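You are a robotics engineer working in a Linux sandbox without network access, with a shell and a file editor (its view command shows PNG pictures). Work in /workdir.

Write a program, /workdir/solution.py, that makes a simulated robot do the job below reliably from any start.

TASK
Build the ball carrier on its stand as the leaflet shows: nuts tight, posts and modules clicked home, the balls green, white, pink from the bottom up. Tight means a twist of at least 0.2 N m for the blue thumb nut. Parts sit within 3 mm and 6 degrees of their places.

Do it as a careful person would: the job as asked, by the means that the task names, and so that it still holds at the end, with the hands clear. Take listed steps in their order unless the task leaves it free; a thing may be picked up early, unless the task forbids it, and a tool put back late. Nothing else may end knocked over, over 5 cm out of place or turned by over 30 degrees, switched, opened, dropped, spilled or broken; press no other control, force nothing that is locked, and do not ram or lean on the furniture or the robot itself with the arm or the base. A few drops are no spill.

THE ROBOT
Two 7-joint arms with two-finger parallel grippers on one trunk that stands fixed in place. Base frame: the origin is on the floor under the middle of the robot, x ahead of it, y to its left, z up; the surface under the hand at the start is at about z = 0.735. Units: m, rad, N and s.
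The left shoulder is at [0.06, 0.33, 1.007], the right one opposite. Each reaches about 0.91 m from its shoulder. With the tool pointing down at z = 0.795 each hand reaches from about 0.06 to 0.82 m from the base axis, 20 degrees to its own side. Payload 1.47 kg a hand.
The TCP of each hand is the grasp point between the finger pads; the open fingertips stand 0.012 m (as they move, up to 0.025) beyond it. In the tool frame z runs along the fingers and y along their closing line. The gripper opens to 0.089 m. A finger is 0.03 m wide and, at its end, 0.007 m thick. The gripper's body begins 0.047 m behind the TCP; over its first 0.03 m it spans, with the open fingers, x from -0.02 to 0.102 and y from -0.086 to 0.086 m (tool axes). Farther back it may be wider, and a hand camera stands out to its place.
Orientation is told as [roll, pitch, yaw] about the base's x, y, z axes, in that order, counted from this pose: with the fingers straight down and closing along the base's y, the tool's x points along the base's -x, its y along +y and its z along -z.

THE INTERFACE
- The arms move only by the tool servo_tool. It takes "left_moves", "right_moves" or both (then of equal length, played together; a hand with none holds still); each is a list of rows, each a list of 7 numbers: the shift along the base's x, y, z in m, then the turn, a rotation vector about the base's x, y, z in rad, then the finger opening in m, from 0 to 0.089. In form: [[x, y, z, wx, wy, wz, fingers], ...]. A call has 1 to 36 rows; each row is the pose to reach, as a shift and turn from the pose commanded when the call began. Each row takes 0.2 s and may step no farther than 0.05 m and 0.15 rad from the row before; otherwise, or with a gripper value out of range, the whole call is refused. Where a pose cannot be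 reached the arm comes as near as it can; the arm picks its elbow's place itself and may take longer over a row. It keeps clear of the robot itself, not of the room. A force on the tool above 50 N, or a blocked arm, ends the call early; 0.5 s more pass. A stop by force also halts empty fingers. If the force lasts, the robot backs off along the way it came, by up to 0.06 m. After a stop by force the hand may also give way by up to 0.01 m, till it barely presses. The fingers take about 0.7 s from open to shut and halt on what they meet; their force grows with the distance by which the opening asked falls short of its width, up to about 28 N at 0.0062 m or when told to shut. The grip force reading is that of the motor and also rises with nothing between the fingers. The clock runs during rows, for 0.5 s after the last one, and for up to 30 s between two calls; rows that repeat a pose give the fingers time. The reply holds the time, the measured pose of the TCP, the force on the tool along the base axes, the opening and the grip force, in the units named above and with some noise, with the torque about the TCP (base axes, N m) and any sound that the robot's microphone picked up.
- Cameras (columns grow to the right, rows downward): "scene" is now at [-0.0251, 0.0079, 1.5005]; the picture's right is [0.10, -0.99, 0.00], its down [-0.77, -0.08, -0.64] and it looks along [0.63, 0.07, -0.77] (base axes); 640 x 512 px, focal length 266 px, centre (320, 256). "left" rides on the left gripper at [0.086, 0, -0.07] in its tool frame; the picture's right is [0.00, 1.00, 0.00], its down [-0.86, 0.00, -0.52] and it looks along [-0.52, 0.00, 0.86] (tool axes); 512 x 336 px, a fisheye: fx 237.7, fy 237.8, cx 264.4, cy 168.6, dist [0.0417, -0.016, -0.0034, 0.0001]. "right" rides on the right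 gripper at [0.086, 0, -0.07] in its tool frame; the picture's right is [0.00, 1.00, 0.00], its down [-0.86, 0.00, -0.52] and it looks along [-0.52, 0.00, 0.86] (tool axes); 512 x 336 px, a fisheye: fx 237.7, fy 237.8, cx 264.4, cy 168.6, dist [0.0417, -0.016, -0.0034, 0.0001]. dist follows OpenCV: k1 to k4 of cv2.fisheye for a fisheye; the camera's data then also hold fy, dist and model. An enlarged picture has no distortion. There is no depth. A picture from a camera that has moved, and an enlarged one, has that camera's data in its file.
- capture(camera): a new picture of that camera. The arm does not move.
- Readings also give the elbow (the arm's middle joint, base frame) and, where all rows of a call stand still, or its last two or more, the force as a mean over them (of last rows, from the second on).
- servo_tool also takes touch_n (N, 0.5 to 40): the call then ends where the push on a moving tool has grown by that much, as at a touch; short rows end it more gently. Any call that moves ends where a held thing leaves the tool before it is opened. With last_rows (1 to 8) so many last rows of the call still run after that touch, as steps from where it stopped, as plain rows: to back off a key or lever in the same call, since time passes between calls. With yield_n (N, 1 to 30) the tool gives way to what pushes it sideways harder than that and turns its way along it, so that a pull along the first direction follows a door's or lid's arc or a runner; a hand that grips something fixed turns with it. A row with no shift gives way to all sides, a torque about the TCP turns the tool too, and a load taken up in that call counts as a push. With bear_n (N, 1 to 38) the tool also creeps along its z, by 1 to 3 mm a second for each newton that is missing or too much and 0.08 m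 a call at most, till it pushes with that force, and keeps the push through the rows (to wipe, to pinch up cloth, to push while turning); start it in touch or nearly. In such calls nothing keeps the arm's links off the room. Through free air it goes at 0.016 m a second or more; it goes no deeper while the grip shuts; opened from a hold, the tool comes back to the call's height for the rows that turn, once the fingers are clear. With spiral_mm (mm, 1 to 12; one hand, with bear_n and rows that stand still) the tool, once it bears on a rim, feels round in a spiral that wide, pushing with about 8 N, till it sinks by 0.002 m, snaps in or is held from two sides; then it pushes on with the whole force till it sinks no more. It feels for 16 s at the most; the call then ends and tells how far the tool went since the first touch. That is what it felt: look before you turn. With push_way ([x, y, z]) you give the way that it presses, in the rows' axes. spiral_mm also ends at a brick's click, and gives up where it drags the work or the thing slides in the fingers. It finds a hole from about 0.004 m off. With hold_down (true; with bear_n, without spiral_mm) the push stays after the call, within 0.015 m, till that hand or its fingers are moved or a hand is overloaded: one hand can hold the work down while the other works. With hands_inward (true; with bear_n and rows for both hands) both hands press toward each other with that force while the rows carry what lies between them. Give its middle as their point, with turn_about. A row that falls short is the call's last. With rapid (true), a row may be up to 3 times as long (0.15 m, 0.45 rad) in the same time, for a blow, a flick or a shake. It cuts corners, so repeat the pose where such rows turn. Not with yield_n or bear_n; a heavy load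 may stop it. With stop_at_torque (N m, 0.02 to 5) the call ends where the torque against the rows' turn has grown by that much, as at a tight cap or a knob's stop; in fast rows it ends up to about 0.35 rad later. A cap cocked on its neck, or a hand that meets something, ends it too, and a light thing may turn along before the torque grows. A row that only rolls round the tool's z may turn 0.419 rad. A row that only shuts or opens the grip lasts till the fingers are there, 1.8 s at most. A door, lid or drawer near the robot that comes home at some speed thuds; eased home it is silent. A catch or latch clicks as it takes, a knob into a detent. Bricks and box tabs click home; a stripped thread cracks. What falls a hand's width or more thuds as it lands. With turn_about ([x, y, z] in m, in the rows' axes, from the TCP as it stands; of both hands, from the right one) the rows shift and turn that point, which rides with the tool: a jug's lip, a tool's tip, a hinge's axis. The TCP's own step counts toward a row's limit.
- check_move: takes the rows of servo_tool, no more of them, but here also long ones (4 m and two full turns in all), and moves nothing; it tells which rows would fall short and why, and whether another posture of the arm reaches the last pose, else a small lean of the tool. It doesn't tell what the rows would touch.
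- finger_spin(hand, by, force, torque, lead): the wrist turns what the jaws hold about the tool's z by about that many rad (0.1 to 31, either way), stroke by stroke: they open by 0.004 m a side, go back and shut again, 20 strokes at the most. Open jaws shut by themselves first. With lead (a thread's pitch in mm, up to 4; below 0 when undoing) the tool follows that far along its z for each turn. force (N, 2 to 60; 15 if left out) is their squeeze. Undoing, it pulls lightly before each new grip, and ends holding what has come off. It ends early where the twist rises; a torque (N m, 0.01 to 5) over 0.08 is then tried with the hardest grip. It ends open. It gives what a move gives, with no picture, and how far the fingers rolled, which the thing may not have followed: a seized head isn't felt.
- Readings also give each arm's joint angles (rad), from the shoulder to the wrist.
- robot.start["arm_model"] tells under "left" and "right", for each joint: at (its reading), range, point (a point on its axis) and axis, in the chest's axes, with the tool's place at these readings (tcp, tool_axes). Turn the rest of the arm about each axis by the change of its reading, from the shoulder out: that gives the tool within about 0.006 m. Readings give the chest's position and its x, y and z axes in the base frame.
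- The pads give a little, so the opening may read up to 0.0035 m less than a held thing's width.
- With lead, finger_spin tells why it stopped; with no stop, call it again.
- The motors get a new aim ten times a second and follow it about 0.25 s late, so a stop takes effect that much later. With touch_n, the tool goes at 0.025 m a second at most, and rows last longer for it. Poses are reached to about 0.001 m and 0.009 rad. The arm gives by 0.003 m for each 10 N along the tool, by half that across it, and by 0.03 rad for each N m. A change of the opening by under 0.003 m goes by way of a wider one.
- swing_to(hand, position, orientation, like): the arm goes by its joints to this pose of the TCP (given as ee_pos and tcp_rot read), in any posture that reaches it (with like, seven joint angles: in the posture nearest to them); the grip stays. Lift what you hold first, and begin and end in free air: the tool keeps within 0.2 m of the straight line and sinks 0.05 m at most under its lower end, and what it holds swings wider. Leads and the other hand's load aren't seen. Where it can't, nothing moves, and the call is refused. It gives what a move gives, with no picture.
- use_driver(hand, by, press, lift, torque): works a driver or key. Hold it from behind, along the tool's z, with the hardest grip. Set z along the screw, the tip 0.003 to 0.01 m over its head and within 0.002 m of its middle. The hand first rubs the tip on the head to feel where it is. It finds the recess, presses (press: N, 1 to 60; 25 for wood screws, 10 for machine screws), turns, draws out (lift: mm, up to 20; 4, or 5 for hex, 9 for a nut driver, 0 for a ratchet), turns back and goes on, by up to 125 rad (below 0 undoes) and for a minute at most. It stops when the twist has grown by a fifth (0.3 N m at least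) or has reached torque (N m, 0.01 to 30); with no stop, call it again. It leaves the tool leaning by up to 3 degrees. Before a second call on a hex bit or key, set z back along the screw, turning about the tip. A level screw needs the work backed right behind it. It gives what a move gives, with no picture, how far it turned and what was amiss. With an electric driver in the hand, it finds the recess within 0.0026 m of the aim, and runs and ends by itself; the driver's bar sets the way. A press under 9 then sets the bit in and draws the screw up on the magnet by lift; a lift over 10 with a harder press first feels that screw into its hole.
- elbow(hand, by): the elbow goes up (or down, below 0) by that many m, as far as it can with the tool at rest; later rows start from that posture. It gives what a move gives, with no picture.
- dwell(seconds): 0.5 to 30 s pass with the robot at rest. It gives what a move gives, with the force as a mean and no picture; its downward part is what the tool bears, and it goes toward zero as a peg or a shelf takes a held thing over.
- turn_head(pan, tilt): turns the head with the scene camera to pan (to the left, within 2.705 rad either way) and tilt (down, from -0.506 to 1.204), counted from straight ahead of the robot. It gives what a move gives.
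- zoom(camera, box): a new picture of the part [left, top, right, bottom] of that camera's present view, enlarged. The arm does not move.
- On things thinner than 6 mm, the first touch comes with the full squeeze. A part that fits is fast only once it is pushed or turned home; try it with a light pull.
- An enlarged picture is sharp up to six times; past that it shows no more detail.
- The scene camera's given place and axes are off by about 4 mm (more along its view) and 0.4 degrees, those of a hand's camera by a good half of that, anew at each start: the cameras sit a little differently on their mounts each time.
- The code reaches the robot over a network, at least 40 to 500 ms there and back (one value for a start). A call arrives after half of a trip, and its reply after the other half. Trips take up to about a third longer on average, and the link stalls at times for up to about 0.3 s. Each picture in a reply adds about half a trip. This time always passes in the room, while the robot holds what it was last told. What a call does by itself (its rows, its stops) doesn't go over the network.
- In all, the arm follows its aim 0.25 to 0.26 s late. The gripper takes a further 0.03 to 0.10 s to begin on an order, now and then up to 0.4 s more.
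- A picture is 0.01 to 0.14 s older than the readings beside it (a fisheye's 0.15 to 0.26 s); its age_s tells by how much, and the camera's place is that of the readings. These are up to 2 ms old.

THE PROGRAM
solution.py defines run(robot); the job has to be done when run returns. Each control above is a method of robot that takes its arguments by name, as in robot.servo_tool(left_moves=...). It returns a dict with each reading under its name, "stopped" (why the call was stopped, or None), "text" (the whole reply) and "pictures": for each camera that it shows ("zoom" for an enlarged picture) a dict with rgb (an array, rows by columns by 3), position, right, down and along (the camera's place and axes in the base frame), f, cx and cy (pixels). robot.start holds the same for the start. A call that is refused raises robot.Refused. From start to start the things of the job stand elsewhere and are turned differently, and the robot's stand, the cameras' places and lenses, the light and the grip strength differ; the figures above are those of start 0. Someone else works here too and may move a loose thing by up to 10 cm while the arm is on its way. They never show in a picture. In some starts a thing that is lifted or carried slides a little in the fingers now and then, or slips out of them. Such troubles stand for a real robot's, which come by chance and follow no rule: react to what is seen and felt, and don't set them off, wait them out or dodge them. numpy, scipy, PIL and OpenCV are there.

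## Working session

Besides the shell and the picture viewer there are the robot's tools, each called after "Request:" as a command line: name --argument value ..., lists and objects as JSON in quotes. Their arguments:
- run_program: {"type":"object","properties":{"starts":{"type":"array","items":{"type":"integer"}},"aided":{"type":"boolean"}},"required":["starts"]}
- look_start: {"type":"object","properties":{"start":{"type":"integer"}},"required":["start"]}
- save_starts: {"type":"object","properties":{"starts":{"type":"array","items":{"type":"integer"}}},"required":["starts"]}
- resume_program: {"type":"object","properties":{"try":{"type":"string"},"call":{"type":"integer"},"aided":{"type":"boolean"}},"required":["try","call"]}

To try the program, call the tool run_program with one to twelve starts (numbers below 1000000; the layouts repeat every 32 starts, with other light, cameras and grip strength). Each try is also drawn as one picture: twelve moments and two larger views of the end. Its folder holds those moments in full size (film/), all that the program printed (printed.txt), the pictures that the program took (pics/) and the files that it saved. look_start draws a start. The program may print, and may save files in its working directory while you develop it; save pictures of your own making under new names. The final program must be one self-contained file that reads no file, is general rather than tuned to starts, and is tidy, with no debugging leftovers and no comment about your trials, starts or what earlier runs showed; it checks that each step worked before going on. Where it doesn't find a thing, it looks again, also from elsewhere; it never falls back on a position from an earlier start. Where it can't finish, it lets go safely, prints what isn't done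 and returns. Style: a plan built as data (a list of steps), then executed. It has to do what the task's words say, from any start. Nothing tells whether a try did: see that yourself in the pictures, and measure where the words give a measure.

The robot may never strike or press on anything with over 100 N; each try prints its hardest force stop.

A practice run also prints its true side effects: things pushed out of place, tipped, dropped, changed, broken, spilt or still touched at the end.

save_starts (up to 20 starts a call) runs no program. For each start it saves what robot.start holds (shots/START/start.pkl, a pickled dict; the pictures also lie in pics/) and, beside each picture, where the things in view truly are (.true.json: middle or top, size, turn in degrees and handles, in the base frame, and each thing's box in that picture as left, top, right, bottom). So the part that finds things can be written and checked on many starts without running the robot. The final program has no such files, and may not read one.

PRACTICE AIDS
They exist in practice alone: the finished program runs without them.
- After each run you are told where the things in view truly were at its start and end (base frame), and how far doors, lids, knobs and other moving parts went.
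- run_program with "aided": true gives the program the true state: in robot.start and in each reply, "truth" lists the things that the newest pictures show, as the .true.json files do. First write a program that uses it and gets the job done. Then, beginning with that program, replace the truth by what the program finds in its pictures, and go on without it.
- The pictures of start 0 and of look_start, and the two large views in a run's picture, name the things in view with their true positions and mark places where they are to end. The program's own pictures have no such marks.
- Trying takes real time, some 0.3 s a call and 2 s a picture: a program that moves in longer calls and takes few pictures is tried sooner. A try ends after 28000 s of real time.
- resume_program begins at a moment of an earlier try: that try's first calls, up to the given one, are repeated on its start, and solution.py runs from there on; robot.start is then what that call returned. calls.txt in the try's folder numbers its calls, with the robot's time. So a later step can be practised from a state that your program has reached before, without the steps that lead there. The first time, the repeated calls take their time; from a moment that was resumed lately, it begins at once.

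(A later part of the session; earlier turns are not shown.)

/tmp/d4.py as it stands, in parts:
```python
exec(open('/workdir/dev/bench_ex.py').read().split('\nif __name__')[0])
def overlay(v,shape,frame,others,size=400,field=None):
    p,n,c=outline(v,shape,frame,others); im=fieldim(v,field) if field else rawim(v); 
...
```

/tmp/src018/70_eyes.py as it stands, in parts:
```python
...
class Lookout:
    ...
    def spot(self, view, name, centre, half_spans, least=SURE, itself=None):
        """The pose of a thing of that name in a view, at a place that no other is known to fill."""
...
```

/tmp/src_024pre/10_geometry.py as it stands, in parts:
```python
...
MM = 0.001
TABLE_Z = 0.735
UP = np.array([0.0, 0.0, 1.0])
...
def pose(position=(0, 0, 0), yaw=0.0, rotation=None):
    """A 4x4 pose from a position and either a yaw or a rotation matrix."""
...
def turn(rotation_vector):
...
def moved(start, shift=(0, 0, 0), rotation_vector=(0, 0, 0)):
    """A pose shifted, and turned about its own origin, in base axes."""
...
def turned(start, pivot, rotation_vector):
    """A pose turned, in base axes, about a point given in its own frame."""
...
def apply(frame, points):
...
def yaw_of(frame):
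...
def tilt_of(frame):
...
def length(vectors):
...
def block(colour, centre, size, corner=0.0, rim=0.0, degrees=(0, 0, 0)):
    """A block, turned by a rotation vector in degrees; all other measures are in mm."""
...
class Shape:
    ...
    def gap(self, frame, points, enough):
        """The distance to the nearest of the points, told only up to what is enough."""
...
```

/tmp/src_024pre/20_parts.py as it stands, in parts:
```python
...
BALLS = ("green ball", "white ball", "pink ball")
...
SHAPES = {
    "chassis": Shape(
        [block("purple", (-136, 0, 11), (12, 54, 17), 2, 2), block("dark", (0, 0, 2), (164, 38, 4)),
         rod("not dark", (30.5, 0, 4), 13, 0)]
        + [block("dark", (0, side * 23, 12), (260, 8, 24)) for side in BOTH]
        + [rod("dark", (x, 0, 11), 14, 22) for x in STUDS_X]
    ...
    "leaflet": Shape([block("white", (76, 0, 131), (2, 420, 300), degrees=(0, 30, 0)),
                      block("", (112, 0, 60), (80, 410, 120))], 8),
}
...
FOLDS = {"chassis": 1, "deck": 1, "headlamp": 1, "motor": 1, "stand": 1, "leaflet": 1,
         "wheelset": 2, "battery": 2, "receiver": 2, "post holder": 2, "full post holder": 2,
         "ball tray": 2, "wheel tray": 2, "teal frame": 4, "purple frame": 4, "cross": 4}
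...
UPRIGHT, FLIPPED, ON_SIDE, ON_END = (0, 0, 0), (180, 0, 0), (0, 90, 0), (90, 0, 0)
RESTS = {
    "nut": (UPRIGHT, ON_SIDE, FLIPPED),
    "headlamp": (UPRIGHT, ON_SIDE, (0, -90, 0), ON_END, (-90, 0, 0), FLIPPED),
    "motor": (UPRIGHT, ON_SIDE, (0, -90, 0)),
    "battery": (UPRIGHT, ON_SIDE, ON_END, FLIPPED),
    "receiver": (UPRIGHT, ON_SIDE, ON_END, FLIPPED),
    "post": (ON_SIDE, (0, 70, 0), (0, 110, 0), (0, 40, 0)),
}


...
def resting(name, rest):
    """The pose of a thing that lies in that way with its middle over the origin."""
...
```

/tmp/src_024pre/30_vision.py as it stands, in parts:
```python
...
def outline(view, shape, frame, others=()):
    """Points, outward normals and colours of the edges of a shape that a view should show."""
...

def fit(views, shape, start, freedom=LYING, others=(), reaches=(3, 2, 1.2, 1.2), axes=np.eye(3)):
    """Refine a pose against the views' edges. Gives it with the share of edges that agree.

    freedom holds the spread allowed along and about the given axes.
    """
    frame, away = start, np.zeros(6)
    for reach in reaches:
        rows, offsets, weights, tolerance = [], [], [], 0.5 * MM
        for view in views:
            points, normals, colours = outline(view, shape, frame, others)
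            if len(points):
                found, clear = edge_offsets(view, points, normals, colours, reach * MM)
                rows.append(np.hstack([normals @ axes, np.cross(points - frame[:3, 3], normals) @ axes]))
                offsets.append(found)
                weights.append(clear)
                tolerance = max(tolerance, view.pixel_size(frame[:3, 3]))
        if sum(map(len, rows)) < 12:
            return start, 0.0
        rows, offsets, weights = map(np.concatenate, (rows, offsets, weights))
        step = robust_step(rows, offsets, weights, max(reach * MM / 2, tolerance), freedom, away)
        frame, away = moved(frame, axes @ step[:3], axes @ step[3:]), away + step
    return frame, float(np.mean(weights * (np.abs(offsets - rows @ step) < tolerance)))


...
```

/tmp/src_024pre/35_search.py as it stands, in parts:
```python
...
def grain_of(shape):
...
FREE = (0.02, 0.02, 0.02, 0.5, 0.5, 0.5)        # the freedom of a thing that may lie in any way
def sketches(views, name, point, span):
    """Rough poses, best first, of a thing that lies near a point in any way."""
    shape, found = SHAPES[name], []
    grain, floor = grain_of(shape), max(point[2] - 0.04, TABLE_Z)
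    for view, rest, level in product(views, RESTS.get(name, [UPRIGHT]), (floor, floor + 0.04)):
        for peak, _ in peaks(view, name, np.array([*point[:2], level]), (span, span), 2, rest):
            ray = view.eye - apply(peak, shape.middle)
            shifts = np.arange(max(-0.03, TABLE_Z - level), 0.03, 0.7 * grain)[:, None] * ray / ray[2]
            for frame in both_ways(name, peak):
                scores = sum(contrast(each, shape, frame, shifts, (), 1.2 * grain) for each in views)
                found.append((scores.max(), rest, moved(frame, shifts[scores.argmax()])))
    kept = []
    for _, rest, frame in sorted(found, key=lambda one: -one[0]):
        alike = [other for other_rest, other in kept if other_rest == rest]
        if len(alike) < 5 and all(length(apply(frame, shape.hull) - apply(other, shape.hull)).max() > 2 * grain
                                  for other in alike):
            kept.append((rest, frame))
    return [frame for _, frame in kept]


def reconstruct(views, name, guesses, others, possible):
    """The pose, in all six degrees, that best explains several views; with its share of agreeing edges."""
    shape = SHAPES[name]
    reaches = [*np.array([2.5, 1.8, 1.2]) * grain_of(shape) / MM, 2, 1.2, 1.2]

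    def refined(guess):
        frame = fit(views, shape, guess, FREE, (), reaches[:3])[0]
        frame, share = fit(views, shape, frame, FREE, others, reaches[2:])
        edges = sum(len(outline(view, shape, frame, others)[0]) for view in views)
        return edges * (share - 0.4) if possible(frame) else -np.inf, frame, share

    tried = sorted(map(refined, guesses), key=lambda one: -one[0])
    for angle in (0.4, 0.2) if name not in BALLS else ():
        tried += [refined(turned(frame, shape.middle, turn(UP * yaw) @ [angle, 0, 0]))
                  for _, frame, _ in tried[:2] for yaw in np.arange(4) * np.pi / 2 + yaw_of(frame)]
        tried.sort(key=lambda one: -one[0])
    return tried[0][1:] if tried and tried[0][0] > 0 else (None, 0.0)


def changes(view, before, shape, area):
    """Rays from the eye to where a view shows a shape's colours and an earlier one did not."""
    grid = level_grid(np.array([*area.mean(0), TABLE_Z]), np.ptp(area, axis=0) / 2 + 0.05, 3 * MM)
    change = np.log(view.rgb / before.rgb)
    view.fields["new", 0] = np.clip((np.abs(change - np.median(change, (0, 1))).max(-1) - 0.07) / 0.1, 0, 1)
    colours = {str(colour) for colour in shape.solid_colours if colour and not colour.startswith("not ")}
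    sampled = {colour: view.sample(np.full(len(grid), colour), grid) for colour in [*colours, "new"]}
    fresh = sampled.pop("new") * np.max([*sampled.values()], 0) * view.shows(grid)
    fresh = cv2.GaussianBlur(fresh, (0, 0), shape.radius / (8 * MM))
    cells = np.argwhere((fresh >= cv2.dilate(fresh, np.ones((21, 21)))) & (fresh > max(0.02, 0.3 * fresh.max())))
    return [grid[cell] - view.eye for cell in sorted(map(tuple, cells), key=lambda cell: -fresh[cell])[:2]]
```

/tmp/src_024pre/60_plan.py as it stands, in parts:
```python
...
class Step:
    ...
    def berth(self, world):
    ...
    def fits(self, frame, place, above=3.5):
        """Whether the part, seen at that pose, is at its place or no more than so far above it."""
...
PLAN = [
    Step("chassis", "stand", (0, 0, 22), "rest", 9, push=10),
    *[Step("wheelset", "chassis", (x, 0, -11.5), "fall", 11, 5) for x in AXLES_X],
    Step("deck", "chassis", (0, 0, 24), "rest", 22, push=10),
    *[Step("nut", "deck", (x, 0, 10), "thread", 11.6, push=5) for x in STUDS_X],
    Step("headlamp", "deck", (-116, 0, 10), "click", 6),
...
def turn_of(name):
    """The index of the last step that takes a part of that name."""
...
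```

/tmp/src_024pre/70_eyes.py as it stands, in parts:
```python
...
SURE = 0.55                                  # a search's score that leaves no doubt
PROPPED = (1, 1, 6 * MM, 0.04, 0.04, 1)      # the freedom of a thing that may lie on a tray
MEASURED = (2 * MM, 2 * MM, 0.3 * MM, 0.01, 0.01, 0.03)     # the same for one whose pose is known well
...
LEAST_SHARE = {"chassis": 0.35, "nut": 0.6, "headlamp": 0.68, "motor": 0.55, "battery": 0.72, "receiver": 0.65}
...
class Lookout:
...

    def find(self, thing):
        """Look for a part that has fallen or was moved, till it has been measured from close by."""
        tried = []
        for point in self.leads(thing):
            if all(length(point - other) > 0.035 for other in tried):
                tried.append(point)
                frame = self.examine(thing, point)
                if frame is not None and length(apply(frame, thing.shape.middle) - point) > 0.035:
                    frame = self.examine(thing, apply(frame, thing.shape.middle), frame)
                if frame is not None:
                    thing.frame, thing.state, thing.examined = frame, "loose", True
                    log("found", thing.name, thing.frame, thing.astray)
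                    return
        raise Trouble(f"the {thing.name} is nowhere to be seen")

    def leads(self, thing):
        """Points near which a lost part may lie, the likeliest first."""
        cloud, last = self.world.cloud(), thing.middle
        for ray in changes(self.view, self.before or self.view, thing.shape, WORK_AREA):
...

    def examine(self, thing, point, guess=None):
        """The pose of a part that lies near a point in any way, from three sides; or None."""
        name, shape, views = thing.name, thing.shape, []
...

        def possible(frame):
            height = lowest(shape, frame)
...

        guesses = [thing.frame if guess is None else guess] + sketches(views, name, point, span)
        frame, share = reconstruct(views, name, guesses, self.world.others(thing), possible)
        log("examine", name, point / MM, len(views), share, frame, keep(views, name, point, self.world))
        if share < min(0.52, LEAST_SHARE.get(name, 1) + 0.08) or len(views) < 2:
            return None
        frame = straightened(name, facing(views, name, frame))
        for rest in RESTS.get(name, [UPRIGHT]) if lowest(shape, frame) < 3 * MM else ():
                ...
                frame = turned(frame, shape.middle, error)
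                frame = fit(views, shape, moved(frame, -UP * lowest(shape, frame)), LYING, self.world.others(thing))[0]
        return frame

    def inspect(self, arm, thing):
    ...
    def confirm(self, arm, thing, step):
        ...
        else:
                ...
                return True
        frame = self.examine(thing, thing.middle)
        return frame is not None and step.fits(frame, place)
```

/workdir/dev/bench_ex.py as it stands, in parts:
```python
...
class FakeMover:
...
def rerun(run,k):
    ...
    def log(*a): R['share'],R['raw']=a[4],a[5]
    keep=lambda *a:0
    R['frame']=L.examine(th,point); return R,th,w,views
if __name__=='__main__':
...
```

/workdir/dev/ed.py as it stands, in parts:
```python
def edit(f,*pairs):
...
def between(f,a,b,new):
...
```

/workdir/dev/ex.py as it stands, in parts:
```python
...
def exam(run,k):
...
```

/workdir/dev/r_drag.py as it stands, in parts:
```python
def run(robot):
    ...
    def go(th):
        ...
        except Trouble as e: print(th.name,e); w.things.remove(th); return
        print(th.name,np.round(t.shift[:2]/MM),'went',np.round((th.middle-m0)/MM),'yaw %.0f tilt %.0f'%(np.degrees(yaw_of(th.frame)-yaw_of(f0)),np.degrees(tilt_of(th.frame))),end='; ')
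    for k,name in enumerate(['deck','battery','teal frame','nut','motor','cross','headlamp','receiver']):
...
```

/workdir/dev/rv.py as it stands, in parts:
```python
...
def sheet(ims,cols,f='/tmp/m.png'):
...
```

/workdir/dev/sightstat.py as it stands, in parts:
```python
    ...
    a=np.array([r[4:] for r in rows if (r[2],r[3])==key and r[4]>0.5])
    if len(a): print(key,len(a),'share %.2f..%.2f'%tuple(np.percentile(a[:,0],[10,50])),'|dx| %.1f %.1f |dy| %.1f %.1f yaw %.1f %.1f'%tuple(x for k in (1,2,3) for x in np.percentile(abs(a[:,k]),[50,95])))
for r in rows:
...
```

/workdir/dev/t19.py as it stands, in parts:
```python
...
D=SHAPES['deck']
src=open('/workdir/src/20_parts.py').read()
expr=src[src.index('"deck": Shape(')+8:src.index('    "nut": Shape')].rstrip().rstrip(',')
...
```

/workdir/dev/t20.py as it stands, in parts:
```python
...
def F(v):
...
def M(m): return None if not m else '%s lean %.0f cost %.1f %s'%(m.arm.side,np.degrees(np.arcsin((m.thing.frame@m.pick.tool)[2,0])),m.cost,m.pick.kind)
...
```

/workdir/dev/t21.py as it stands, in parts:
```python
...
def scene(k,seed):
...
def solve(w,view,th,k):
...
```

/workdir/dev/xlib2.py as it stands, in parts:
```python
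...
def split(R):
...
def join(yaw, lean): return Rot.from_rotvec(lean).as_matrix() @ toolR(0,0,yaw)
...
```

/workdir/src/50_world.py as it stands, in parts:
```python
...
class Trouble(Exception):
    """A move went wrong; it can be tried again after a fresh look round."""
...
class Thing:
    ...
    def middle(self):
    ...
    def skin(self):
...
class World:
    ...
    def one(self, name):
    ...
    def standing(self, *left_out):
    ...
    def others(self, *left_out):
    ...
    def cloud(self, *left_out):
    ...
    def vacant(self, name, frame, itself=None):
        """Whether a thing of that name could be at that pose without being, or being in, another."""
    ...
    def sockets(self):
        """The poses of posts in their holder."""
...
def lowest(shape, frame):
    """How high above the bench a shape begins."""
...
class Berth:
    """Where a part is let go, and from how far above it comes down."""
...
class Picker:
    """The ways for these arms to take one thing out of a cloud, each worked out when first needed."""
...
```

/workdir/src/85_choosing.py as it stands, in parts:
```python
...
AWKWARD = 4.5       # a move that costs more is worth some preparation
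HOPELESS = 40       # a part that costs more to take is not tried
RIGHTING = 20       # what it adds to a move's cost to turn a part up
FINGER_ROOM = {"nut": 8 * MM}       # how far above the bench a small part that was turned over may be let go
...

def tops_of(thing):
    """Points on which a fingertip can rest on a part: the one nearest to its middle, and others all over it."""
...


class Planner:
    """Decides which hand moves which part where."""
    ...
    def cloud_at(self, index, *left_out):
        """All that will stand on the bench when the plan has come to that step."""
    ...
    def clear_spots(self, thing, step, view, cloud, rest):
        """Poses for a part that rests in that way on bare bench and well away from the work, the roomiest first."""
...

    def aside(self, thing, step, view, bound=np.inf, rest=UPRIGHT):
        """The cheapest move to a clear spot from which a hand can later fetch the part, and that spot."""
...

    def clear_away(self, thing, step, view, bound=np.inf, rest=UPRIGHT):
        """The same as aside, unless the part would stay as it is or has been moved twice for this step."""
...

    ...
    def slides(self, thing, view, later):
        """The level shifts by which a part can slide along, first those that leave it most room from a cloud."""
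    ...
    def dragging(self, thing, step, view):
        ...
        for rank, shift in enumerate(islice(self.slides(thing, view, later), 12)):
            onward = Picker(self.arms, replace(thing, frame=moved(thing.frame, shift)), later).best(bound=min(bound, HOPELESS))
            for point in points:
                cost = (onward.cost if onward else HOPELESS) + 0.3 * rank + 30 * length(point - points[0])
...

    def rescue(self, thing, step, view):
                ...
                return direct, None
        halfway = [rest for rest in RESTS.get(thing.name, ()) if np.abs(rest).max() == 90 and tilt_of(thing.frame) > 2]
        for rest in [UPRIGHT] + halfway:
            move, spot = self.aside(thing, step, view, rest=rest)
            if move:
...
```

View /tmp/m.png

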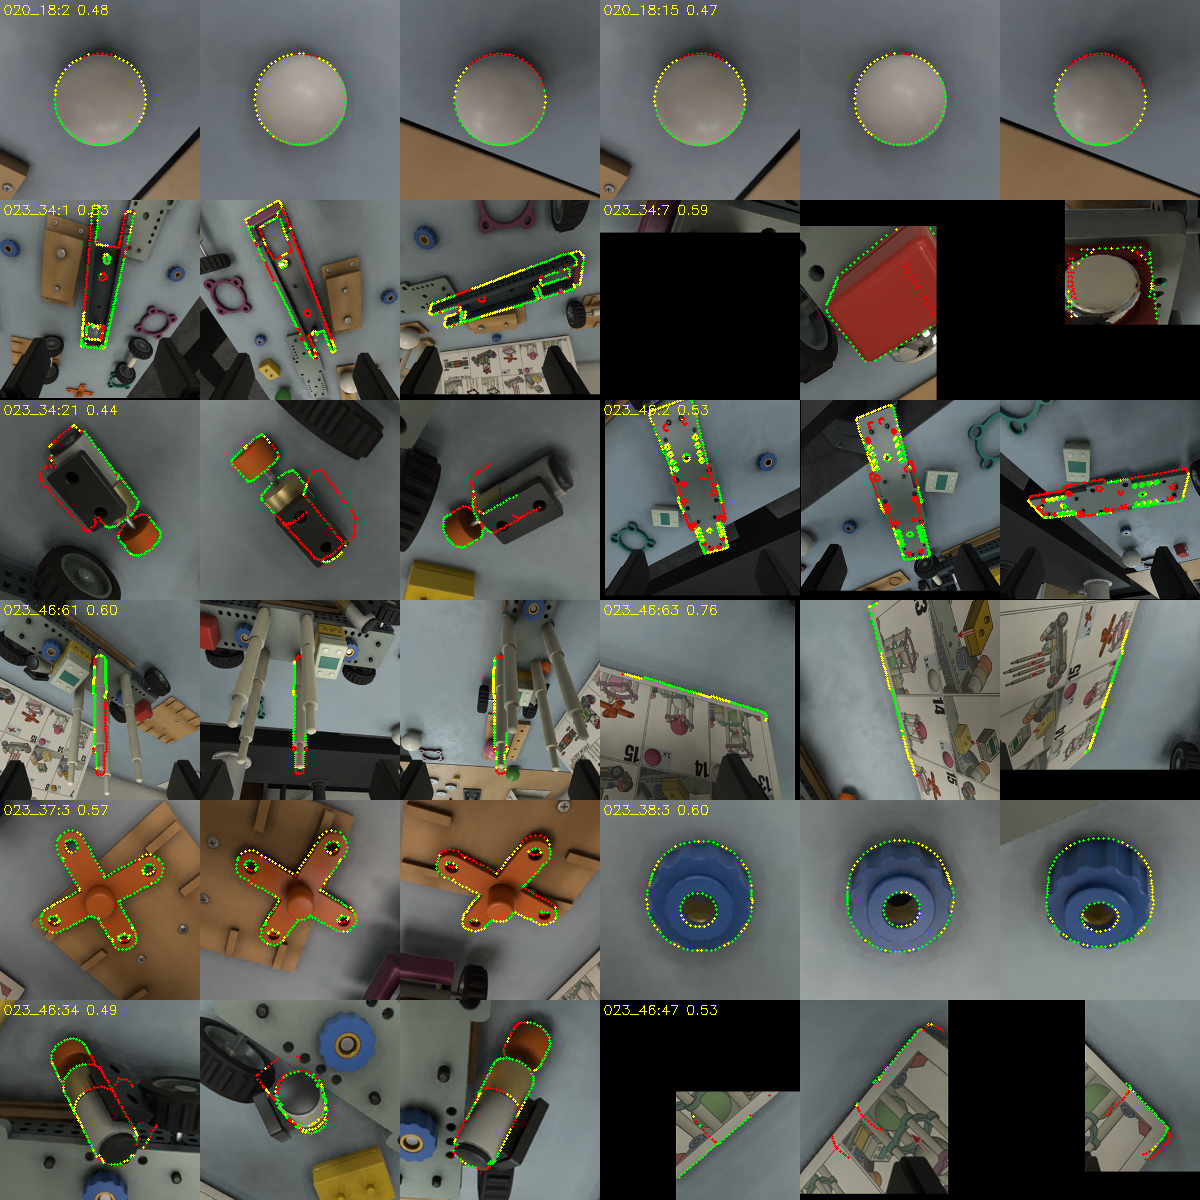

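```bash
cd /workdir; cat > /tmp/e4.py <<'EOF'
exec(open('/workdir/dev/ed.py').read())
edit('20_parts.py',('''                      block("", (112, 0, 60), (80, 410, 120))], 8),''','''                      block("", (103, 0, 116), (60, 418, 298), degrees=(0, 30, 0))], 8),'''))
edit('30_vision.py',('''reaches=(3, 2, 1.2, 1.2), axes=np.eye(3)):
    """Refine a pose against the views' edges. Gives it with the share of edges that agree.
''','''reaches=(3, 2, 1.2, 1.2), axes=np.eye(3), play=0.5):
    """Refine a pose against the views' edges. Gives it with the share of edges that agree within the play, in mm.
'''),('[], [], [], 0.5 * MM','[], [], [], play * MM'))
between('35_search.py','def reconstruct(','def changes(','''def reconstruct(views, name, guesses, others, possible):
    """The possible pose, in all six degrees, that best explains several views; with its share of agreeing edges."""
    shape = SHAPES[name]
    reaches = [*np.array([2.5, 1.8, 1.2]) * grain_of(shape) / MM, 2, 1.2, 1.2]
    _, across, along = np.eye(3)[np.argsort(shape.high - shape.low)]

    def refined(guess):
        frame = fit(views, shape, guess, FREE, (), reaches[:3])[0]
        frame, share = fit(views, shape, frame, FREE, others, reaches[2:])
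        return (share - 0.3) * sum(len(outline(view, shape, frame, others)[0]) for view in views), frame

    def rolled(frame):
        flipped = turned(frame, shape.middle, frame[:3, :3] @ across * np.pi)
        return [turned(each, shape.middle, frame[:3, :3] @ along * roll) for each in (frame, flipped)
                for roll in (np.arange(8) * np.pi / 4 if name in FOLDS else [0])][1:]

    def tipped(frame, angle):
        return [turned(frame, shape.middle, turn(UP * (yaw + yaw_of(frame))) @ [angle, 0, 0])
                for yaw in np.arange(4) * np.pi / 2]

    tried = sorted(map(refined, guesses), key=lambda one: -one[0])
    for variants in (partial(tipped, angle=0.5), rolled, partial(tipped, angle=0.2)) if name not in BALLS else ():
        seeds = tried[:1] + [one for one in tried[1:] if possible(one[1])][:1]
        tried += [refined(guess) for score, frame in seeds if score > 0 for guess in variants(frame)]
        tried.sort(key=lambda one: -one[0])
    for score, frame in tried:
        if score > 0 and possible(frame):
            return frame, fit(views, shape, frame, FREE, others, (2,), play=1.1)[1]
    return None, 0.0


''')
between('70_eyes.py','    def find(self, thing):','    def leads(self, thing):','''    def find(self, thing):
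        """Look for a part that has fallen or was moved, till it has been measured from close by."""
        tried, best, sure = [], (None, 0), min(RECOGNISED, LEAST_SHARE.get(thing.name, 1) + 0.2)
        for point in self.leads(thing):
            if all(length(point - other) > 0.035 for other in tried):
                tried.append(point)
                frame, share = self.examine(thing, point)
                if share > 0.4 and length(apply(frame, thing.shape.middle) - point) > 0.035:
                    frame, share = self.examine(thing, apply(frame, thing.shape.middle), frame)
                best = max(best, (frame, share), key=lambda one: one[1])
            if best[1] > sure - 0.02 * len(tried):
                thing.frame, thing.state, thing.examined = best[0], "loose", True
                log("found", thing.name, thing.frame, thing.astray)
                return
        raise Trouble(f"the {thing.name} is nowhere to be seen")

''')
edit('70_eyes.py',('''        """The pose of a part that lies near a point in any way, from three sides; or None."""''','''        """The pose of a part that lies near a point in any way, seen from three sides, and how well it fits."""'''),
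('''        if share < min(0.52, LEAST_SHARE.get(name, 1) + 0.08) or len(views) < 2:
            return None
''','''        if frame is None or len(views) < 2:
            return None, 0
'''),('''LYING, self.world.others(thing))[0]
        return frame
''','''LYING, self.world.others(thing))[0]
        return frame, share
'''),('''        frame = self.examine(thing, thing.middle)
        return frame is not None and step.fits(frame, place)''','''        frame, share = self.examine(thing, thing.middle)
        return share > min(0.52, LEAST_SHARE.get(thing.name, 1) + 0.1) and step.fits(frame, place)'''),
('''PROPPED = (''','''RECOGNISED = 0.72                            # the same for the share of a lost part's edges
PROPPED = ('''))
s=open('/workdir/dev/bench_ex.py').read().replace("R['frame']=L.examine(th,point);","R['frame']=L.examine(th,point)[0];")
open('/workdir/dev/bench_ex.py','w').write(s)
EOF
python /tmp/e4.py; cat > /tmp/d6.py <<'EOF'
exec(open('/tmp/d4.py').read().split('\nif __name__')[0])
ims=[]
for a in sys.argv[2:]:
    run,k=a.replace('_','_start').split(':'); t0=time.time(); R,th,w,views=rerun(run,int(k)); print(a,'%.2f %.0fs'%(R['share'],time.time()-t0),end=' | ')
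    f=R['raw'] if R['raw'] is not None else pose(exam(run,int(k))[1])
    row=[overlay(v,th.shape,f,w.others(th),200) for v in views]; cv2.putText(row[0],a+' %.2f'%R['share'],(3,14),0,0.45,(0,255,255),1)
    ims+=row+[np.zeros((9,9,3),np.uint8)]*(3-len(row))
sheet(ims,3,sys.argv[1])
EOF
export OMP_NUM_THREADS=1; python /tmp/d6.py /tmp/m1.png 023_34:21 023_46:34 023_46:7 023_46:8 023_46:2 025_4:12 & python /tmp/d6.py /tmp/m2.png 023_46:63 025_4:14 023_46:59 023_47:6 023_38:6 023_34:1; wait; python -c "
import cv2,numpy as np
cv2.imwrite('/tmp/m.png',np.hstack([cv2.imread('/tmp/m1.png'),cv2.imread('/tmp/m2.png')]))"
```

```text
023_34:21 0.78 18s | 023_46:34 0.00 9s | 023_46:7 0.00 13s | 023_46:8 0.00 12s | 023_46:2 0.59 18s | 025_4:12 0.49 13s | 023_46:63 0.50 12s | 025_4:14 0.57 13s | 023_46:59 0.86 12s | 023_47:6 0.75 13s | 023_38:6 0.89 13s | 023_34:1 0.54 20s | 
```

View /tmp/m.png

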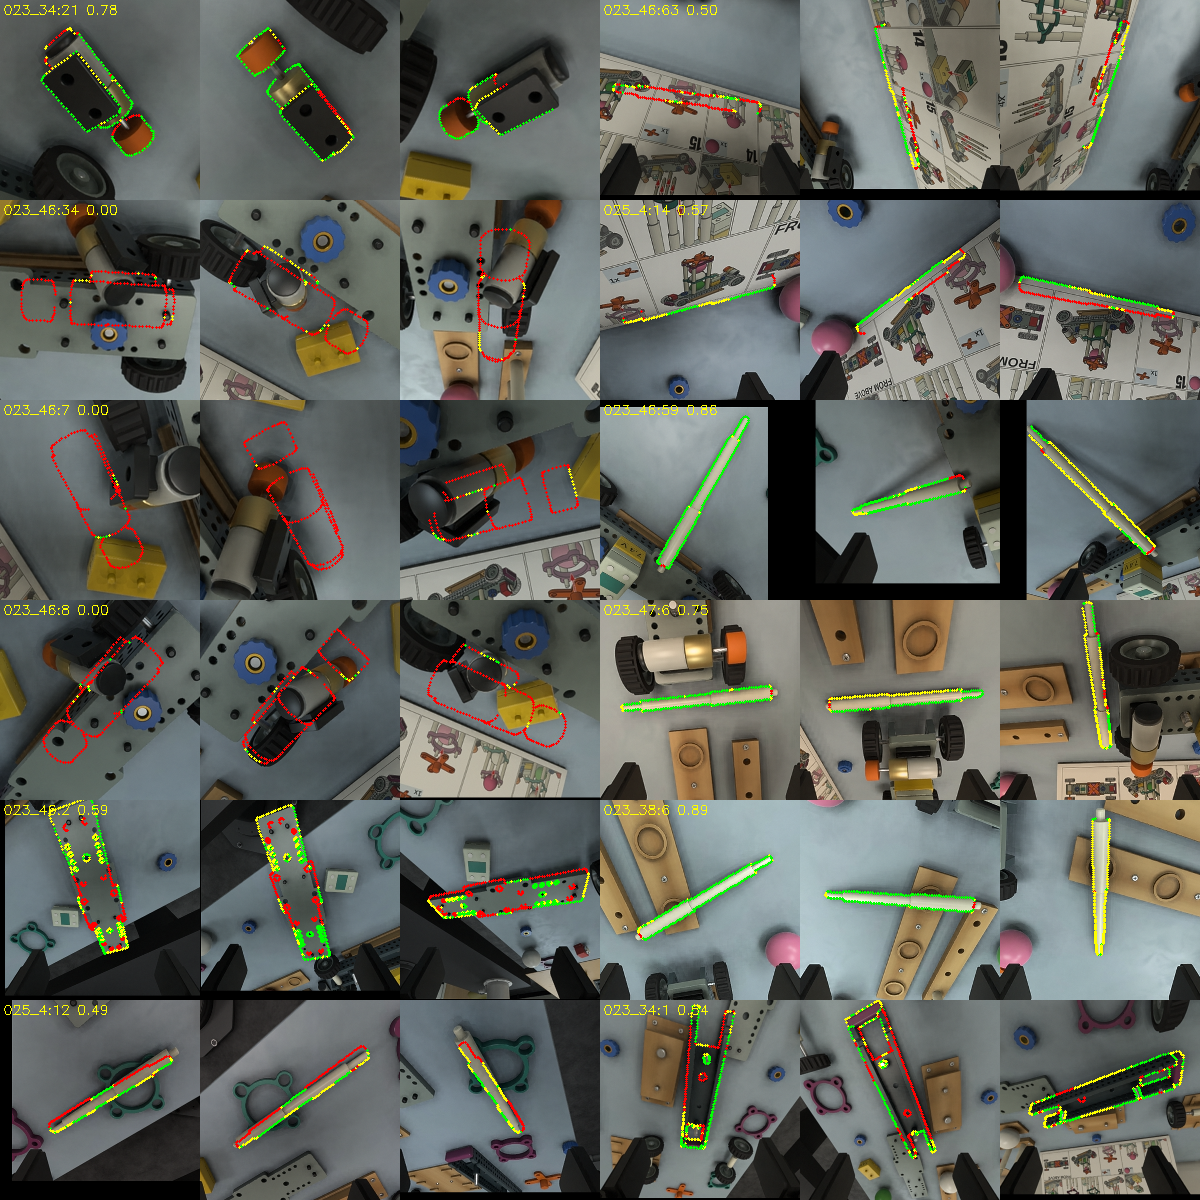

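```bash
cd /workdir; cat > /tmp/d7.py <<'EOF'
exec(open('/tmp/d4.py').read().split('\nif __name__')[0])
src=open('/workdir/src/35_search.py').read(); src=src[src.index('def reconstruct('):src.index('def changes(')].replace("    for score, frame in tried:\n","    T[:]=tried; G[:]=guesses\n    for score, frame in tried:\n"); T=[];G=[]; exec(src)
for a in sys.argv[1:]:
    run,k=a.replace('_','_start').split(':'); R,th,w,views=rerun(run,int(k)); print(a,len(G),'point',np.round(exam(run,int(k))[1]/MM))
    seen=[]
    for s,f in T:
        if all(length(apply(f,th.shape.hull)-apply(g,th.shape.hull)).max()>0.004 for g in seen):
            seen.append(f); worst=min((o.shape.gap(o.frame,apply(f,th.shape.skin[::5]),MM)/MM,o.name) for o in w.standing(th))
            print('  %.0f'%s,np.round((apply(f,th.shape.middle)-UP*TABLE_Z)/MM),'up',np.round(f[2,:3],2),'yaw %.0f'%np.degrees(yaw_of(f)),'share %.2f'%fit(views,th.shape,f,FREE,w.others(th),(2,),play=1.1)[1],'low %.0f gap %.0f'%(lowest(th.shape,f)/MM,th.shape.gap(f,w.cloud(th),0.01)/MM),'%.0f %s'%worst)
            if len(seen)>3: break
EOF
python /tmp/d7.py 023_46:2 023_46:34 023_46:7 > /tmp/o1 & python /tmp/d7.py 023_34:1 023_46:8 025_4:12; wait; cat /tmp/o1
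```

```text
023_34:1 6 point [495. 126. 750.]
  232 [493. 141.  29.] up [0.05 0.   1.  ] yaw -81 share 0.54 low 0 gap 0 0 deck
  167 [494. 129.  30.] up [-0.05  0.    1.  ] yaw 99 share 0.48 low 0 gap 0 0 deck
  150 [493. 139.   7.] up [ 0.05 -0.01 -1.  ] yaw -81 share 0.49 low -19 gap 0 0 deck
  83 [495. 129.   7.] up [-0.05  0.03 -1.  ] yaw 99 share 0.45 low -19 gap -1 -1 deck
023_46:8 16 point [554.  81. 805.]
  22 [689.  -8.   5.] up [-0.63 -0.21  0.75] yaw -180 share 0.53 low -16 gap -10 -20 leaflet
  14 [691.  -5.   3.] up [-0.63 -0.26  0.73] yaw -179 share 0.48 low -17 gap -11 -19 leaflet
  13 [688.  -1.   6.] up [-0.62 -0.17  0.76] yaw -180 share 0.43 low -15 gap -11 -20 leaflet
  12 [698. -11.   1.] up [-0.59  0.33  0.73] yaw 34 share 0.81 low -29 gap -4 -27 leaflet
025_4:12 21 point [424. 167. 750.]
  292 [422. 191.  19.] up [-1.   -0.   -0.03] yaw -90 share 0.88 low 11 gap 10 1 ball tray
  290 [422. 192.  19.] up [-0.88 -0.48 -0.03] yaw -4 share 0.89 low 11 gap 10 1 ball tray
  289 [422. 191.  19.] up [-0.88  0.48 -0.03] yaw -177 share 0.88 low 11 gap 10 1 ball tray
  289 [422. 191.  19.] up [ 1.   -0.02 -0.03] yaw 58 share 0.88 low 11 gap 10 1 ball tray
023_46:2 6 point [321.  81. 750.]
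  837 [328.  80.  19.] up [-0.11 -0.04  0.99] yaw 164 share 0.87 low -4 gap 2 1 ball tray
  376 [328.  80.  19.] up [0.1  0.04 0.99] yaw -16 share 0.59 low -4 gap 2 1 ball tray
  258 [328.  80.  12.] up [-0.11  0.04 -0.99] yaw 164 share 0.75 low -8 gap 2 1 ball tray
  200 [347.  74.  21.] up [0.1  0.04 0.99] yaw -16 share 0.46 low -2 gap -4 -9 wheelset
023_46:34 16 point [554.  81. 805.]
  -25 [557.  59.  27.] up [ 0.82 -0.37  0.43] yaw -150 share 0.27 low 4 gap -10 -9 wheelset
  -33 [569.  84.  10.] up [-0.96 -0.15  0.25] yaw -50 share 0.29 low -6 gap -11 -9 wheelset
  -43 [569.  97.  29.] up [-0.16 -0.07  0.98] yaw -21 share 0.29 low 10 gap -11 -8 wheelset
  -52 [574.  97.  39.] up [ 0.96 -0.25  0.14] yaw 43 share 0.28 low 19 gap -10 -9 wheelset
023_46:7 16 point [600.  87. 750.]
  12 [687.   1.  18.] up [-0.84 -0.02 -0.54] yaw -0 share 0.45 low 2 gap -12 -21 leaflet
  12 [686.  -0.  11.] up [-0.69 -0.02  0.73] yaw 177 share 0.44 low -9 gap -12 -21 leaflet
  11 [686.   5.  18.] up [-0.71 -0.03 -0.71] yaw -0 share 0.44 low 2 gap -12 -17 leaflet
  7 [688.  13.  16.] up [-0.98 -0.02 -0.22] yaw 3 share 0.43 low 2 gap -12 -22 leaflet
```

```bash
cd /workdir; cat > /tmp/e5.py <<'EOF'
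exec(open('/workdir/dev/ed.py').read())
edit('20_parts.py',('''    "post": (ON_SIDE, (0, 70, 0), (0, 110, 0), (0, 40, 0)),
}
''','''    "post": (ON_SIDE,),
}
# How it may lean on something else.
PROPS = {
    "post": [(0, angle, 0) for angle in (40, 70, 110, 140)],
    **dict.fromkeys(("motor", "headlamp"), [(angle, 0, 0) for angle in (-65, -35, 35, 65)]),
    **dict.fromkeys(("nut", "battery", "receiver", "wheelset", "teal frame", "purple frame", "cross"), [(35, 0, 0), (65, 0, 0)]),
    **dict.fromkeys(("chassis", "deck"), [(0, -20, 0), (0, 20, 0)]),
}
'''))
edit('35_search.py',('product(views, RESTS.get(name, [UPRIGHT]), (floor','product(views, [*RESTS.get(name, [UPRIGHT]), *PROPS.get(name, ())], (floor'),
('''others, possible):
    """The possible pose, in all six degrees, that best explains several views; with its share of agreeing edges."""''','''others, credit):
    """The pose, in all six degrees, that best explains several views; with its share of agreeing edges.

    credit tells of a pose how likely a thing is to lie so, from 0 to 1.
    """'''),
('''        return (share - 0.3) * sum(len(outline(view, shape, frame, others)[0]) for view in views), frame
''','''        edges = sum(len(outline(view, shape, frame, others)[0]) for view in views)
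        return max(share - 0.2, 0) ** 2 * edges * credit(frame), frame
'''),
('''        seeds = tried[:1] + [one for one in tried[1:] if possible(one[1])][:1]
        tried += [refined(guess) for score, frame in seeds if score > 0 for guess in variants(frame)]
''','''        tried += [refined(guess) for score, frame in tried[:2] if score > 0 for guess in variants(frame)]
'''),
('''    for score, frame in tried:
        if score > 0 and possible(frame):
            return frame, fit(views, shape, frame, FREE, others, (2,), play=1.1)[1]
    return None, 0.0
''','''    score, frame = tried[0]
    return (frame, fit(views, shape, frame, FREE, others, (2,), play=1.1)[1]) if score > 0 else (None, 0.0)
'''))
between('70_eyes.py','        def possible(frame):','        guesses = ','''        def credit(frame):
            height = lowest(shape, frame)
            supported = height > -4 * MM and min(height, shape.gap(frame, cloud, 0.01)) < 7 * MM
            return self.world.vacant(name, frame, thing) * (height > -0.012) * (1 if supported else 0.5)

''')
edit('70_eyes.py',('self.world.others(thing), possible)','self.world.others(thing), credit)'))
EOF
python /tmp/e5.py; export OMP_NUM_THREADS=1; python /tmp/d6.py /tmp/m1.png 023_46:34 023_46:7 023_46:8 & python /tmp/d6.py /tmp/m2.png 023_46:2 025_4:12 023_34:21; wait; python -c "
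import cv2,numpy as np
cv2.imwrite('/tmp/m.png',np.hstack([cv2.imread('/tmp/m1.png'),cv2.imread('/tmp/m2.png')]))"
```

```text
023_46:2 0.87 30s | 025_4:12 0.88 15s | 023_34:21 0.78 31s | 023_46:34 0.29 28s | 023_46:7 0.48 26s | 023_46:8 0.57 35s | 
```

View /tmp/m.png

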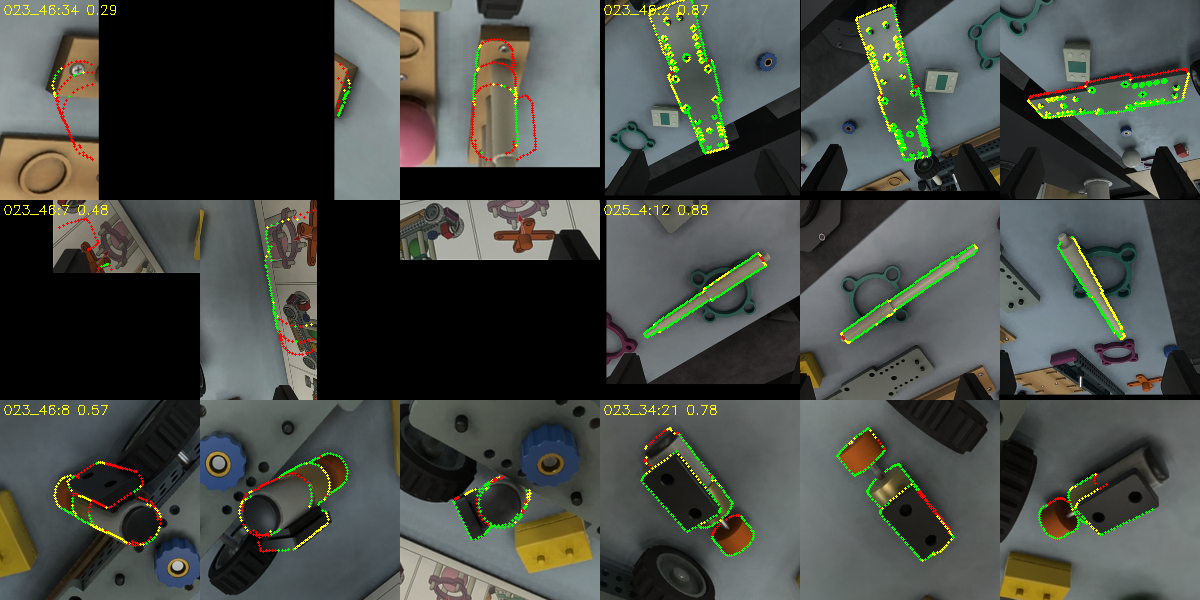

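```bash
cd /workdir; cat > /tmp/e6.py <<'EOF'
exec(open('/workdir/dev/ed.py').read())
between('70_eyes.py','    def find(self, thing):','    def leads(self, thing):','''    def find(self, thing):
        """Look for a part that has fallen or was moved, and measure it from close by.

        The longer that takes, the poorer a fit will do.
        """
        tried, best, sure = [], (None, 0), min(RECOGNISED, LEAST_SHARE.get(thing.name, 1) + 0.2)
        for point in self.leads(thing):
            if all(length(point - other) > 0.035 for other in tried):
                tried.append(point)
                frame, share = self.examine(thing, point)
                if share > 0.4 and length(apply(frame, thing.shape.middle) - point) > 0.035:
                    frame, share = self.examine(thing, apply(frame, thing.shape.middle), frame)
                best = max(best, (frame, share), key=lambda one: one[1])
            if best[1] > sure - 0.025 * len(tried):
                break
        if best[1] < sure - 0.2:
            raise Trouble(f"the {thing.name} is nowhere to be seen")
        thing.frame, thing.state, thing.examined = best[0], "loose", True
        log("found", thing.name, thing.frame, thing.astray)

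''')
EOF
python /tmp/e6.py; export OMP_NUM_THREADS=1; timeout 560 python dev/t21.py 3,14,6 16 > /tmp/o1 2>&1 & timeout 560 python dev/t21.py 4,19,7 16; wait; cat /tmp/o1
```

```text
3 deck failed 0/16 32s worst 11s 
14 teal frame failed 0/16 133s worst 41s 
6 headlamp failed 0/16 42s worst 15s 
```

```bash
cd /workdir; cat > /tmp/t2.py <<'EOF'
exec(open('/workdir/dev/t21.py').read().split('\nif __name__')[0])
k=int(sys.argv[1])
for seed in range(int(sys.argv[2]),int(sys.argv[3])):
    w,view,th,rest=scene(k,seed); at=(th.middle-w.one('stand').frame[:3,3])/MM; t0=time.time()
    ok,out=solve(w,view,th,k); print(seed,'' if ok else 'FAIL',np.round(at[:2]),rest if rest!=UPRIGHT else '',' '.join(out),'%.0fs'%(time.time()-t0),end=' | ',flush=True)
EOF
export OMP_NUM_THREADS=1; timeout 400 python /tmp/t2.py 4 0 8 > /tmp/o1 2>&1 & timeout 400 python /tmp/t2.py 4 8 16; wait; echo; cat /tmp/o1
```

```text
8 FAIL [  23. -132.] (180, 0, 0)  228s | 9  [ -61. -193.]  l0 0s | 10  [ 83. 135.]  l1 1s | 11  [  11. -157.]  l0 1s | 12  [ -11. -162.] (180, 0, 0) r24 l23 l0 2s | 13  [-153.  171.]  l0 1s | 
0 FAIL [ -0. 121.] (180, 0, 0)  155s | 1 FAIL [  0. 102.] (180, 0, 0)  189s | 
```

```bash
cd /workdir; export OMP_NUM_THREADS=1; timeout 500 python dev/t21.py 19,8,9,1,0 16 > /tmp/o1 2>&1 & timeout 500 python dev/t21.py 7,13,17,15 16; wait; cat /tmp/o1
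```

```text
7 motor failed 1/16 37s worst 7s 9:(84,-1 y98 X622)(0, -90, 0)drag12/0 drag12/0 drag12/0 drag12/0
13 post failed 0/16 103s worst 22s 
17 white ball failed 0/16 7s worst 1s 
15 purple frame failed 0/16 68s worst 58s 
19 cross failed 1/16 165s worst 91s 8:(70,-59 y-99 X673)
8 battery failed 2/16 59s worst 13s 2:(92,116 y-19 X524)(0, 90, 0)l3 drag12/0 drag12/0 drag12/0 5:(-22,172 y101 X522)(180, 0, 0)l21 drag12/0 drag12/0 drag12/0
9 receiver failed 2/16 41s worst 12s 6:(-114,-84 y-36 X524)(0, 90, 0)r3 drag12/0 drag12/0 drag12/0 12:(77,-152 y-82 X525)(0, 90, 0)l3 drag12/0 drag12/0 drag12/0
1 wheelset failed 0/16 24s worst 5s 
0 chassis failed 0/16 18s worst 4s 
```

```bash
cd /workdir; cat > /tmp/e7.py <<'EOF'
exec(open('/workdir/dev/ed.py').read())
between('85_choosing.py','    def aside(self, thing, step','    def clear_away(','''    def onward(self, thing, frame, bound):
        """The cheapest move that would take a part on from a pose: to the carrier or, if it lies, toward upright."""
        index, best = turn_of(thing.name), None
        picker = Picker(self.arms, replace(thing, frame=frame), self.cloud_at(index, thing))
        bound = min(bound, 3 * AWKWARD + RIGHTING * (tips(frame) > 0))
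        if not tips(frame) or thing.name == "post":
            return picker.best(PLAN[index].berth(self.world), bound)
        foot = [*picker.thing.middle[:2], TABLE_Z + FINGER_ROOM.get(thing.name, 0)]
        for rest, yaw in product(rests_after(thing.name, frame), np.arange(4) * np.pi / 2):
            best = picker.best(Berth(pose(foot, yaw) @ resting(thing.name, rest)), best.cost - 2 if best else bound) or best
        return best

    def aside(self, thing, step, view, bound=np.inf, rest=UPRIGHT):
        """The cheapest move to a clear spot from which a hand can later take the part on, and that spot."""
        picker = Picker(self.arms, thing, self.world.cloud(thing))
        easiest = picker.best(bound=min(bound, HOPELESS))
        if not easiest:
            return None, None
        left = tips(resting(thing.name, rest))
        tipped = tips(thing.frame) > left
        least, short = easiest.cost + RIGHTING * tipped, FINGER_ROOM.get(thing.name, 0) * tipped
        if thing.name == "post" and rest == UPRIGHT:
            spots = [frame for frame in self.world.sockets() if self.world.vacant("post", frame, thing)]
        else:
            spots = islice(self.clear_spots(thing, step, view, picker.cloud, rest), 40)
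        best = None, None
        for count, frame in enumerate(spots):
            move = picker.best(Berth(moved(frame, UP * short)), min(bound, 2 * least + 2 * AWKWARD))
            onward = move and self.onward(thing, frame, bound - move.cost)
            if onward:
                best, bound = (move, frame), move.cost + onward.cost
            if best[0] and bound < least + RIGHTING * (left > 0) + 0.5 + 0.3 * count:
                break
        return best

''')
edit('85_choosing.py',('''def tops_of(thing):''','''def tips(frame):
    """By how many quarter turns a pose has fallen over."""
    return int(np.digitize(tilt_of(frame), (0.5, 2)))


def rests_after(name, frame):
    """The ways to rest that are a quarter turn nearer to upright than a pose."""
    return [rest for rest in RESTS.get(name, [UPRIGHT]) if tips(resting(name, rest)) == tips(frame) - 1]


def tops_of(thing):'''),
('''        halfway = [rest for rest in RESTS.get(thing.name, ()) if np.abs(rest).max() == 90 and tilt_of(thing.frame) > 2]
        for rest in [UPRIGHT] + halfway:
''','''        for rest in dict.fromkeys([UPRIGHT, *rests_after(thing.name, thing.frame)]):
'''),
('''            onward = Picker(self.arms, replace(thing, frame=moved(thing.frame, shift)), later).best(bound=min(bound, HOPELESS))
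''','''            onward = self.onward(thing, moved(thing.frame, shift), bound)
'''))
EOF
python /tmp/e7.py; export OMP_NUM_THREADS=1; timeout 500 python dev/t21.py 8,9,3 16 > /tmp/o1 2>&1 & timeout 500 python dev/t21.py 7,6,13 16; wait; cat /tmp/o1
```

```text
7 motor failed 2/16 43s worst 8s 2:(82,41 y-72 X623)(0, 90, 0)drag12/0 drag12/0 drag12/0 drag12/0 9:(84,-1 y98 X622)(0, -90, 0)drag12/0 drag12/0 drag12/0 drag12/0
6 headlamp failed 0/16 46s worst 11s 
13 post failed 1/16 199s worst 42s 3:(72,-83 y-79 X673)(0, 90, 0)drag24/2 drag12/3 drag12/3 drag12/3
8 battery failed 0/16 71s worst 19s 
9 receiver failed 0/16 61s worst 13s 
3 deck failed 1/16 44s worst 27s 2:(93,-41 y95 X673)drag12/1 drag12/1 drag12/1 drag12/1
```

```bash
cd /workdir; cat > /tmp/t3.py <<'EOF'
exec(open('/workdir/dev/t21.py').read().split('\nif __name__')[0])
for a in sys.argv[1:]:
    k,seed=map(int,a.split(':')); w,view,th,rest=scene(k,seed); P=Planner(w,arms); st=PLAN[k]
    pk=Picker(arms,th,w.cloud(th)); print(a,th.name,F(th.frame),'easiest',M(pk.best()),pk.shift)
    later=P.cloud_at(turn_of(th.name),th)
    print('  ',[(tuple(np.round(s[:2]/MM).astype(int).tolist()),(lambda m:m and round(m.cost))(Picker(arms,replace(th,frame=moved(th.frame,s)),w.cloud(th)).best(bound=40)),(lambda m:m and round(m.cost))(P.onward(th,moved(th.frame,s),99))) for s in islice(P.slides(th,view,later),12)])
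    for r in dict.fromkeys([UPRIGHT,rest]):
        sp=list(islice(P.clear_spots(th,st,view,pk.cloud,r),40)); print('  ',r,len(sp),[((lambda m:m and round(m.cost))(pk.best(Berth(s),60)),(lambda m:m and round(m.cost))(P.onward(th,s,99))) for s in sp[:10]])
EOF
python /tmp/t3.py 7:2 7:9 > /tmp/o1 & python /tmp/t3.py 13:3 3:2; wait; cat /tmp/o1
```

```text
13:3 post [729 60 8 y-79 tilt90] easiest None [0. 0. 0.]
   [((22, 9), None, None), ((18, 44), None, None), ((25, -25), 7, None), ((11, -5), 9, None), ((32, 78), None, None), ((0, 12), None, None), ((48, 0), None, None), ((0, -24), 8, None), ((0, 72), None, None), ((-8, -8), None, None), ((23, -55), 8, None), ((51, 51), 21, None)]
   (0, 0, 0) 40 [(None, 0), (None, 0), (None, 0), (None, 0), (None, 0), (None, 1), (None, 1), (None, 0), (None, 0), (None, 1)]
   (0, 90, 0) 40 [(None, 24), (None, 24), (None, 24), (None, 24), (None, 24), (None, 24), (None, 24), (None, 24), (None, 24), (None, 24)]
3:2 deck [766 19 0 y95 tilt0] easiest None [0. 0. 0.]
   [((5, -11), None, None), ((8, 8), 6, None), ((-11, 5), None, None), ((14, -33), None, None), ((14, 33), 8, None), ((-17, -17), None, None), ((0, 60), None, None), ((-25, 25), None, None), ((0, 96), None, None)]
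   (0, 0, 0) 20 [(None, 2), (None, 2), (None, 0), (None, 1), (None, 0), (None, 0), (None, 0), (None, 0), (None, 0), (None, 0)]
7:2 motor [687 214 12 y-72 tilt90] easiest None [0. 0. 0.]
   [((12, 0), None, None), ((14, -33), None, None), ((9, 22), None, None), ((28, -67), 6, None), ((28, 67), None, None), ((-5, 11), None, None), ((-5, -11), None, None), ((0, -60), None, None), ((33, -14), 7, None), ((33, 14), 10, None), ((0, -96), None, None), ((42, -42), None, None)]
   (0, 0, 0) 40 [(None, 0), (None, 0), (None, 0), (None, 0), (None, 0), (None, 0), (None, 0), (None, 0), (None, 0), (None, 0)]
   (0, 90, 0) 40 [(None, 24), (None, 27), (None, 27), (None, 24), (None, None), (None, None), (None, 24), (None, None), (None, None), (None, 29)]
7:9 motor [717 178 12 y98 tilt90] easiest None [0. 0. 0.]
   [((5, -11), None, None), ((5, 11), None, None), ((0, 36), None, None), ((0, -36), None, None), ((0, 72), None, None), ((-12, 0), None, None), ((23, -55), None, None)]
   (0, 0, 0) 40 [(None, 0), (None, 0), (None, 0), (None, 0), (None, 0), (None, 0), (None, 0), (None, 0), (None, 0), (None, 0)]
   (0, -90, 0) 40 [(None, 29), (None, None), (None, 26), (None, 24), (None, None), (None, None), (None, 25), (None, 27), (None, None), (None, 24)]
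```

```bash
cd /workdir; cat > /tmp/e8.py <<'EOF'
exec(open('/workdir/dev/ed.py').read())
edit('85_choosing.py',('''            onward = self.onward(thing, moved(thing.frame, shift), bound)
            for point in points:
                cost = (onward.cost if onward else HOPELESS) + 0.3 * rank + 30 * length(point - points[0])
''','''            pick = Picker(self.arms, replace(thing, frame=moved(thing.frame, shift)), later).best(bound=min(bound, HOPELESS))
            for point in points:
                cost = (pick.cost if pick else 2 * HOPELESS - 100 * length(shift)) + 0.3 * rank + 30 * length(point - points[0])
'''))
EOF
python /tmp/e8.py; export OMP_NUM_THREADS=1; timeout 560 python dev/t21.py 3,14,19 24 > /tmp/o1 2>&1 & timeout 560 python dev/t21.py 7,13,9,8 24; wait; cat /tmp/o1
```

```text
7 motor failed 1/24 70s worst 11s 9:(84,-1 y98 X622)(0, -90, 0)drag72/0 drag120/0 drag120/0 drag120/0
13 post failed 0/24 249s worst 52s 
9 receiver failed 0/24 73s worst 16s 
8 battery failed 0/24 101s worst 13s 
3 deck failed 0/24 35s worst 8s 
14 teal frame failed 0/24 248s worst 51s 
19 cross failed 1/24 194s worst 84s 8:(70,-59 y-99 X673)
```

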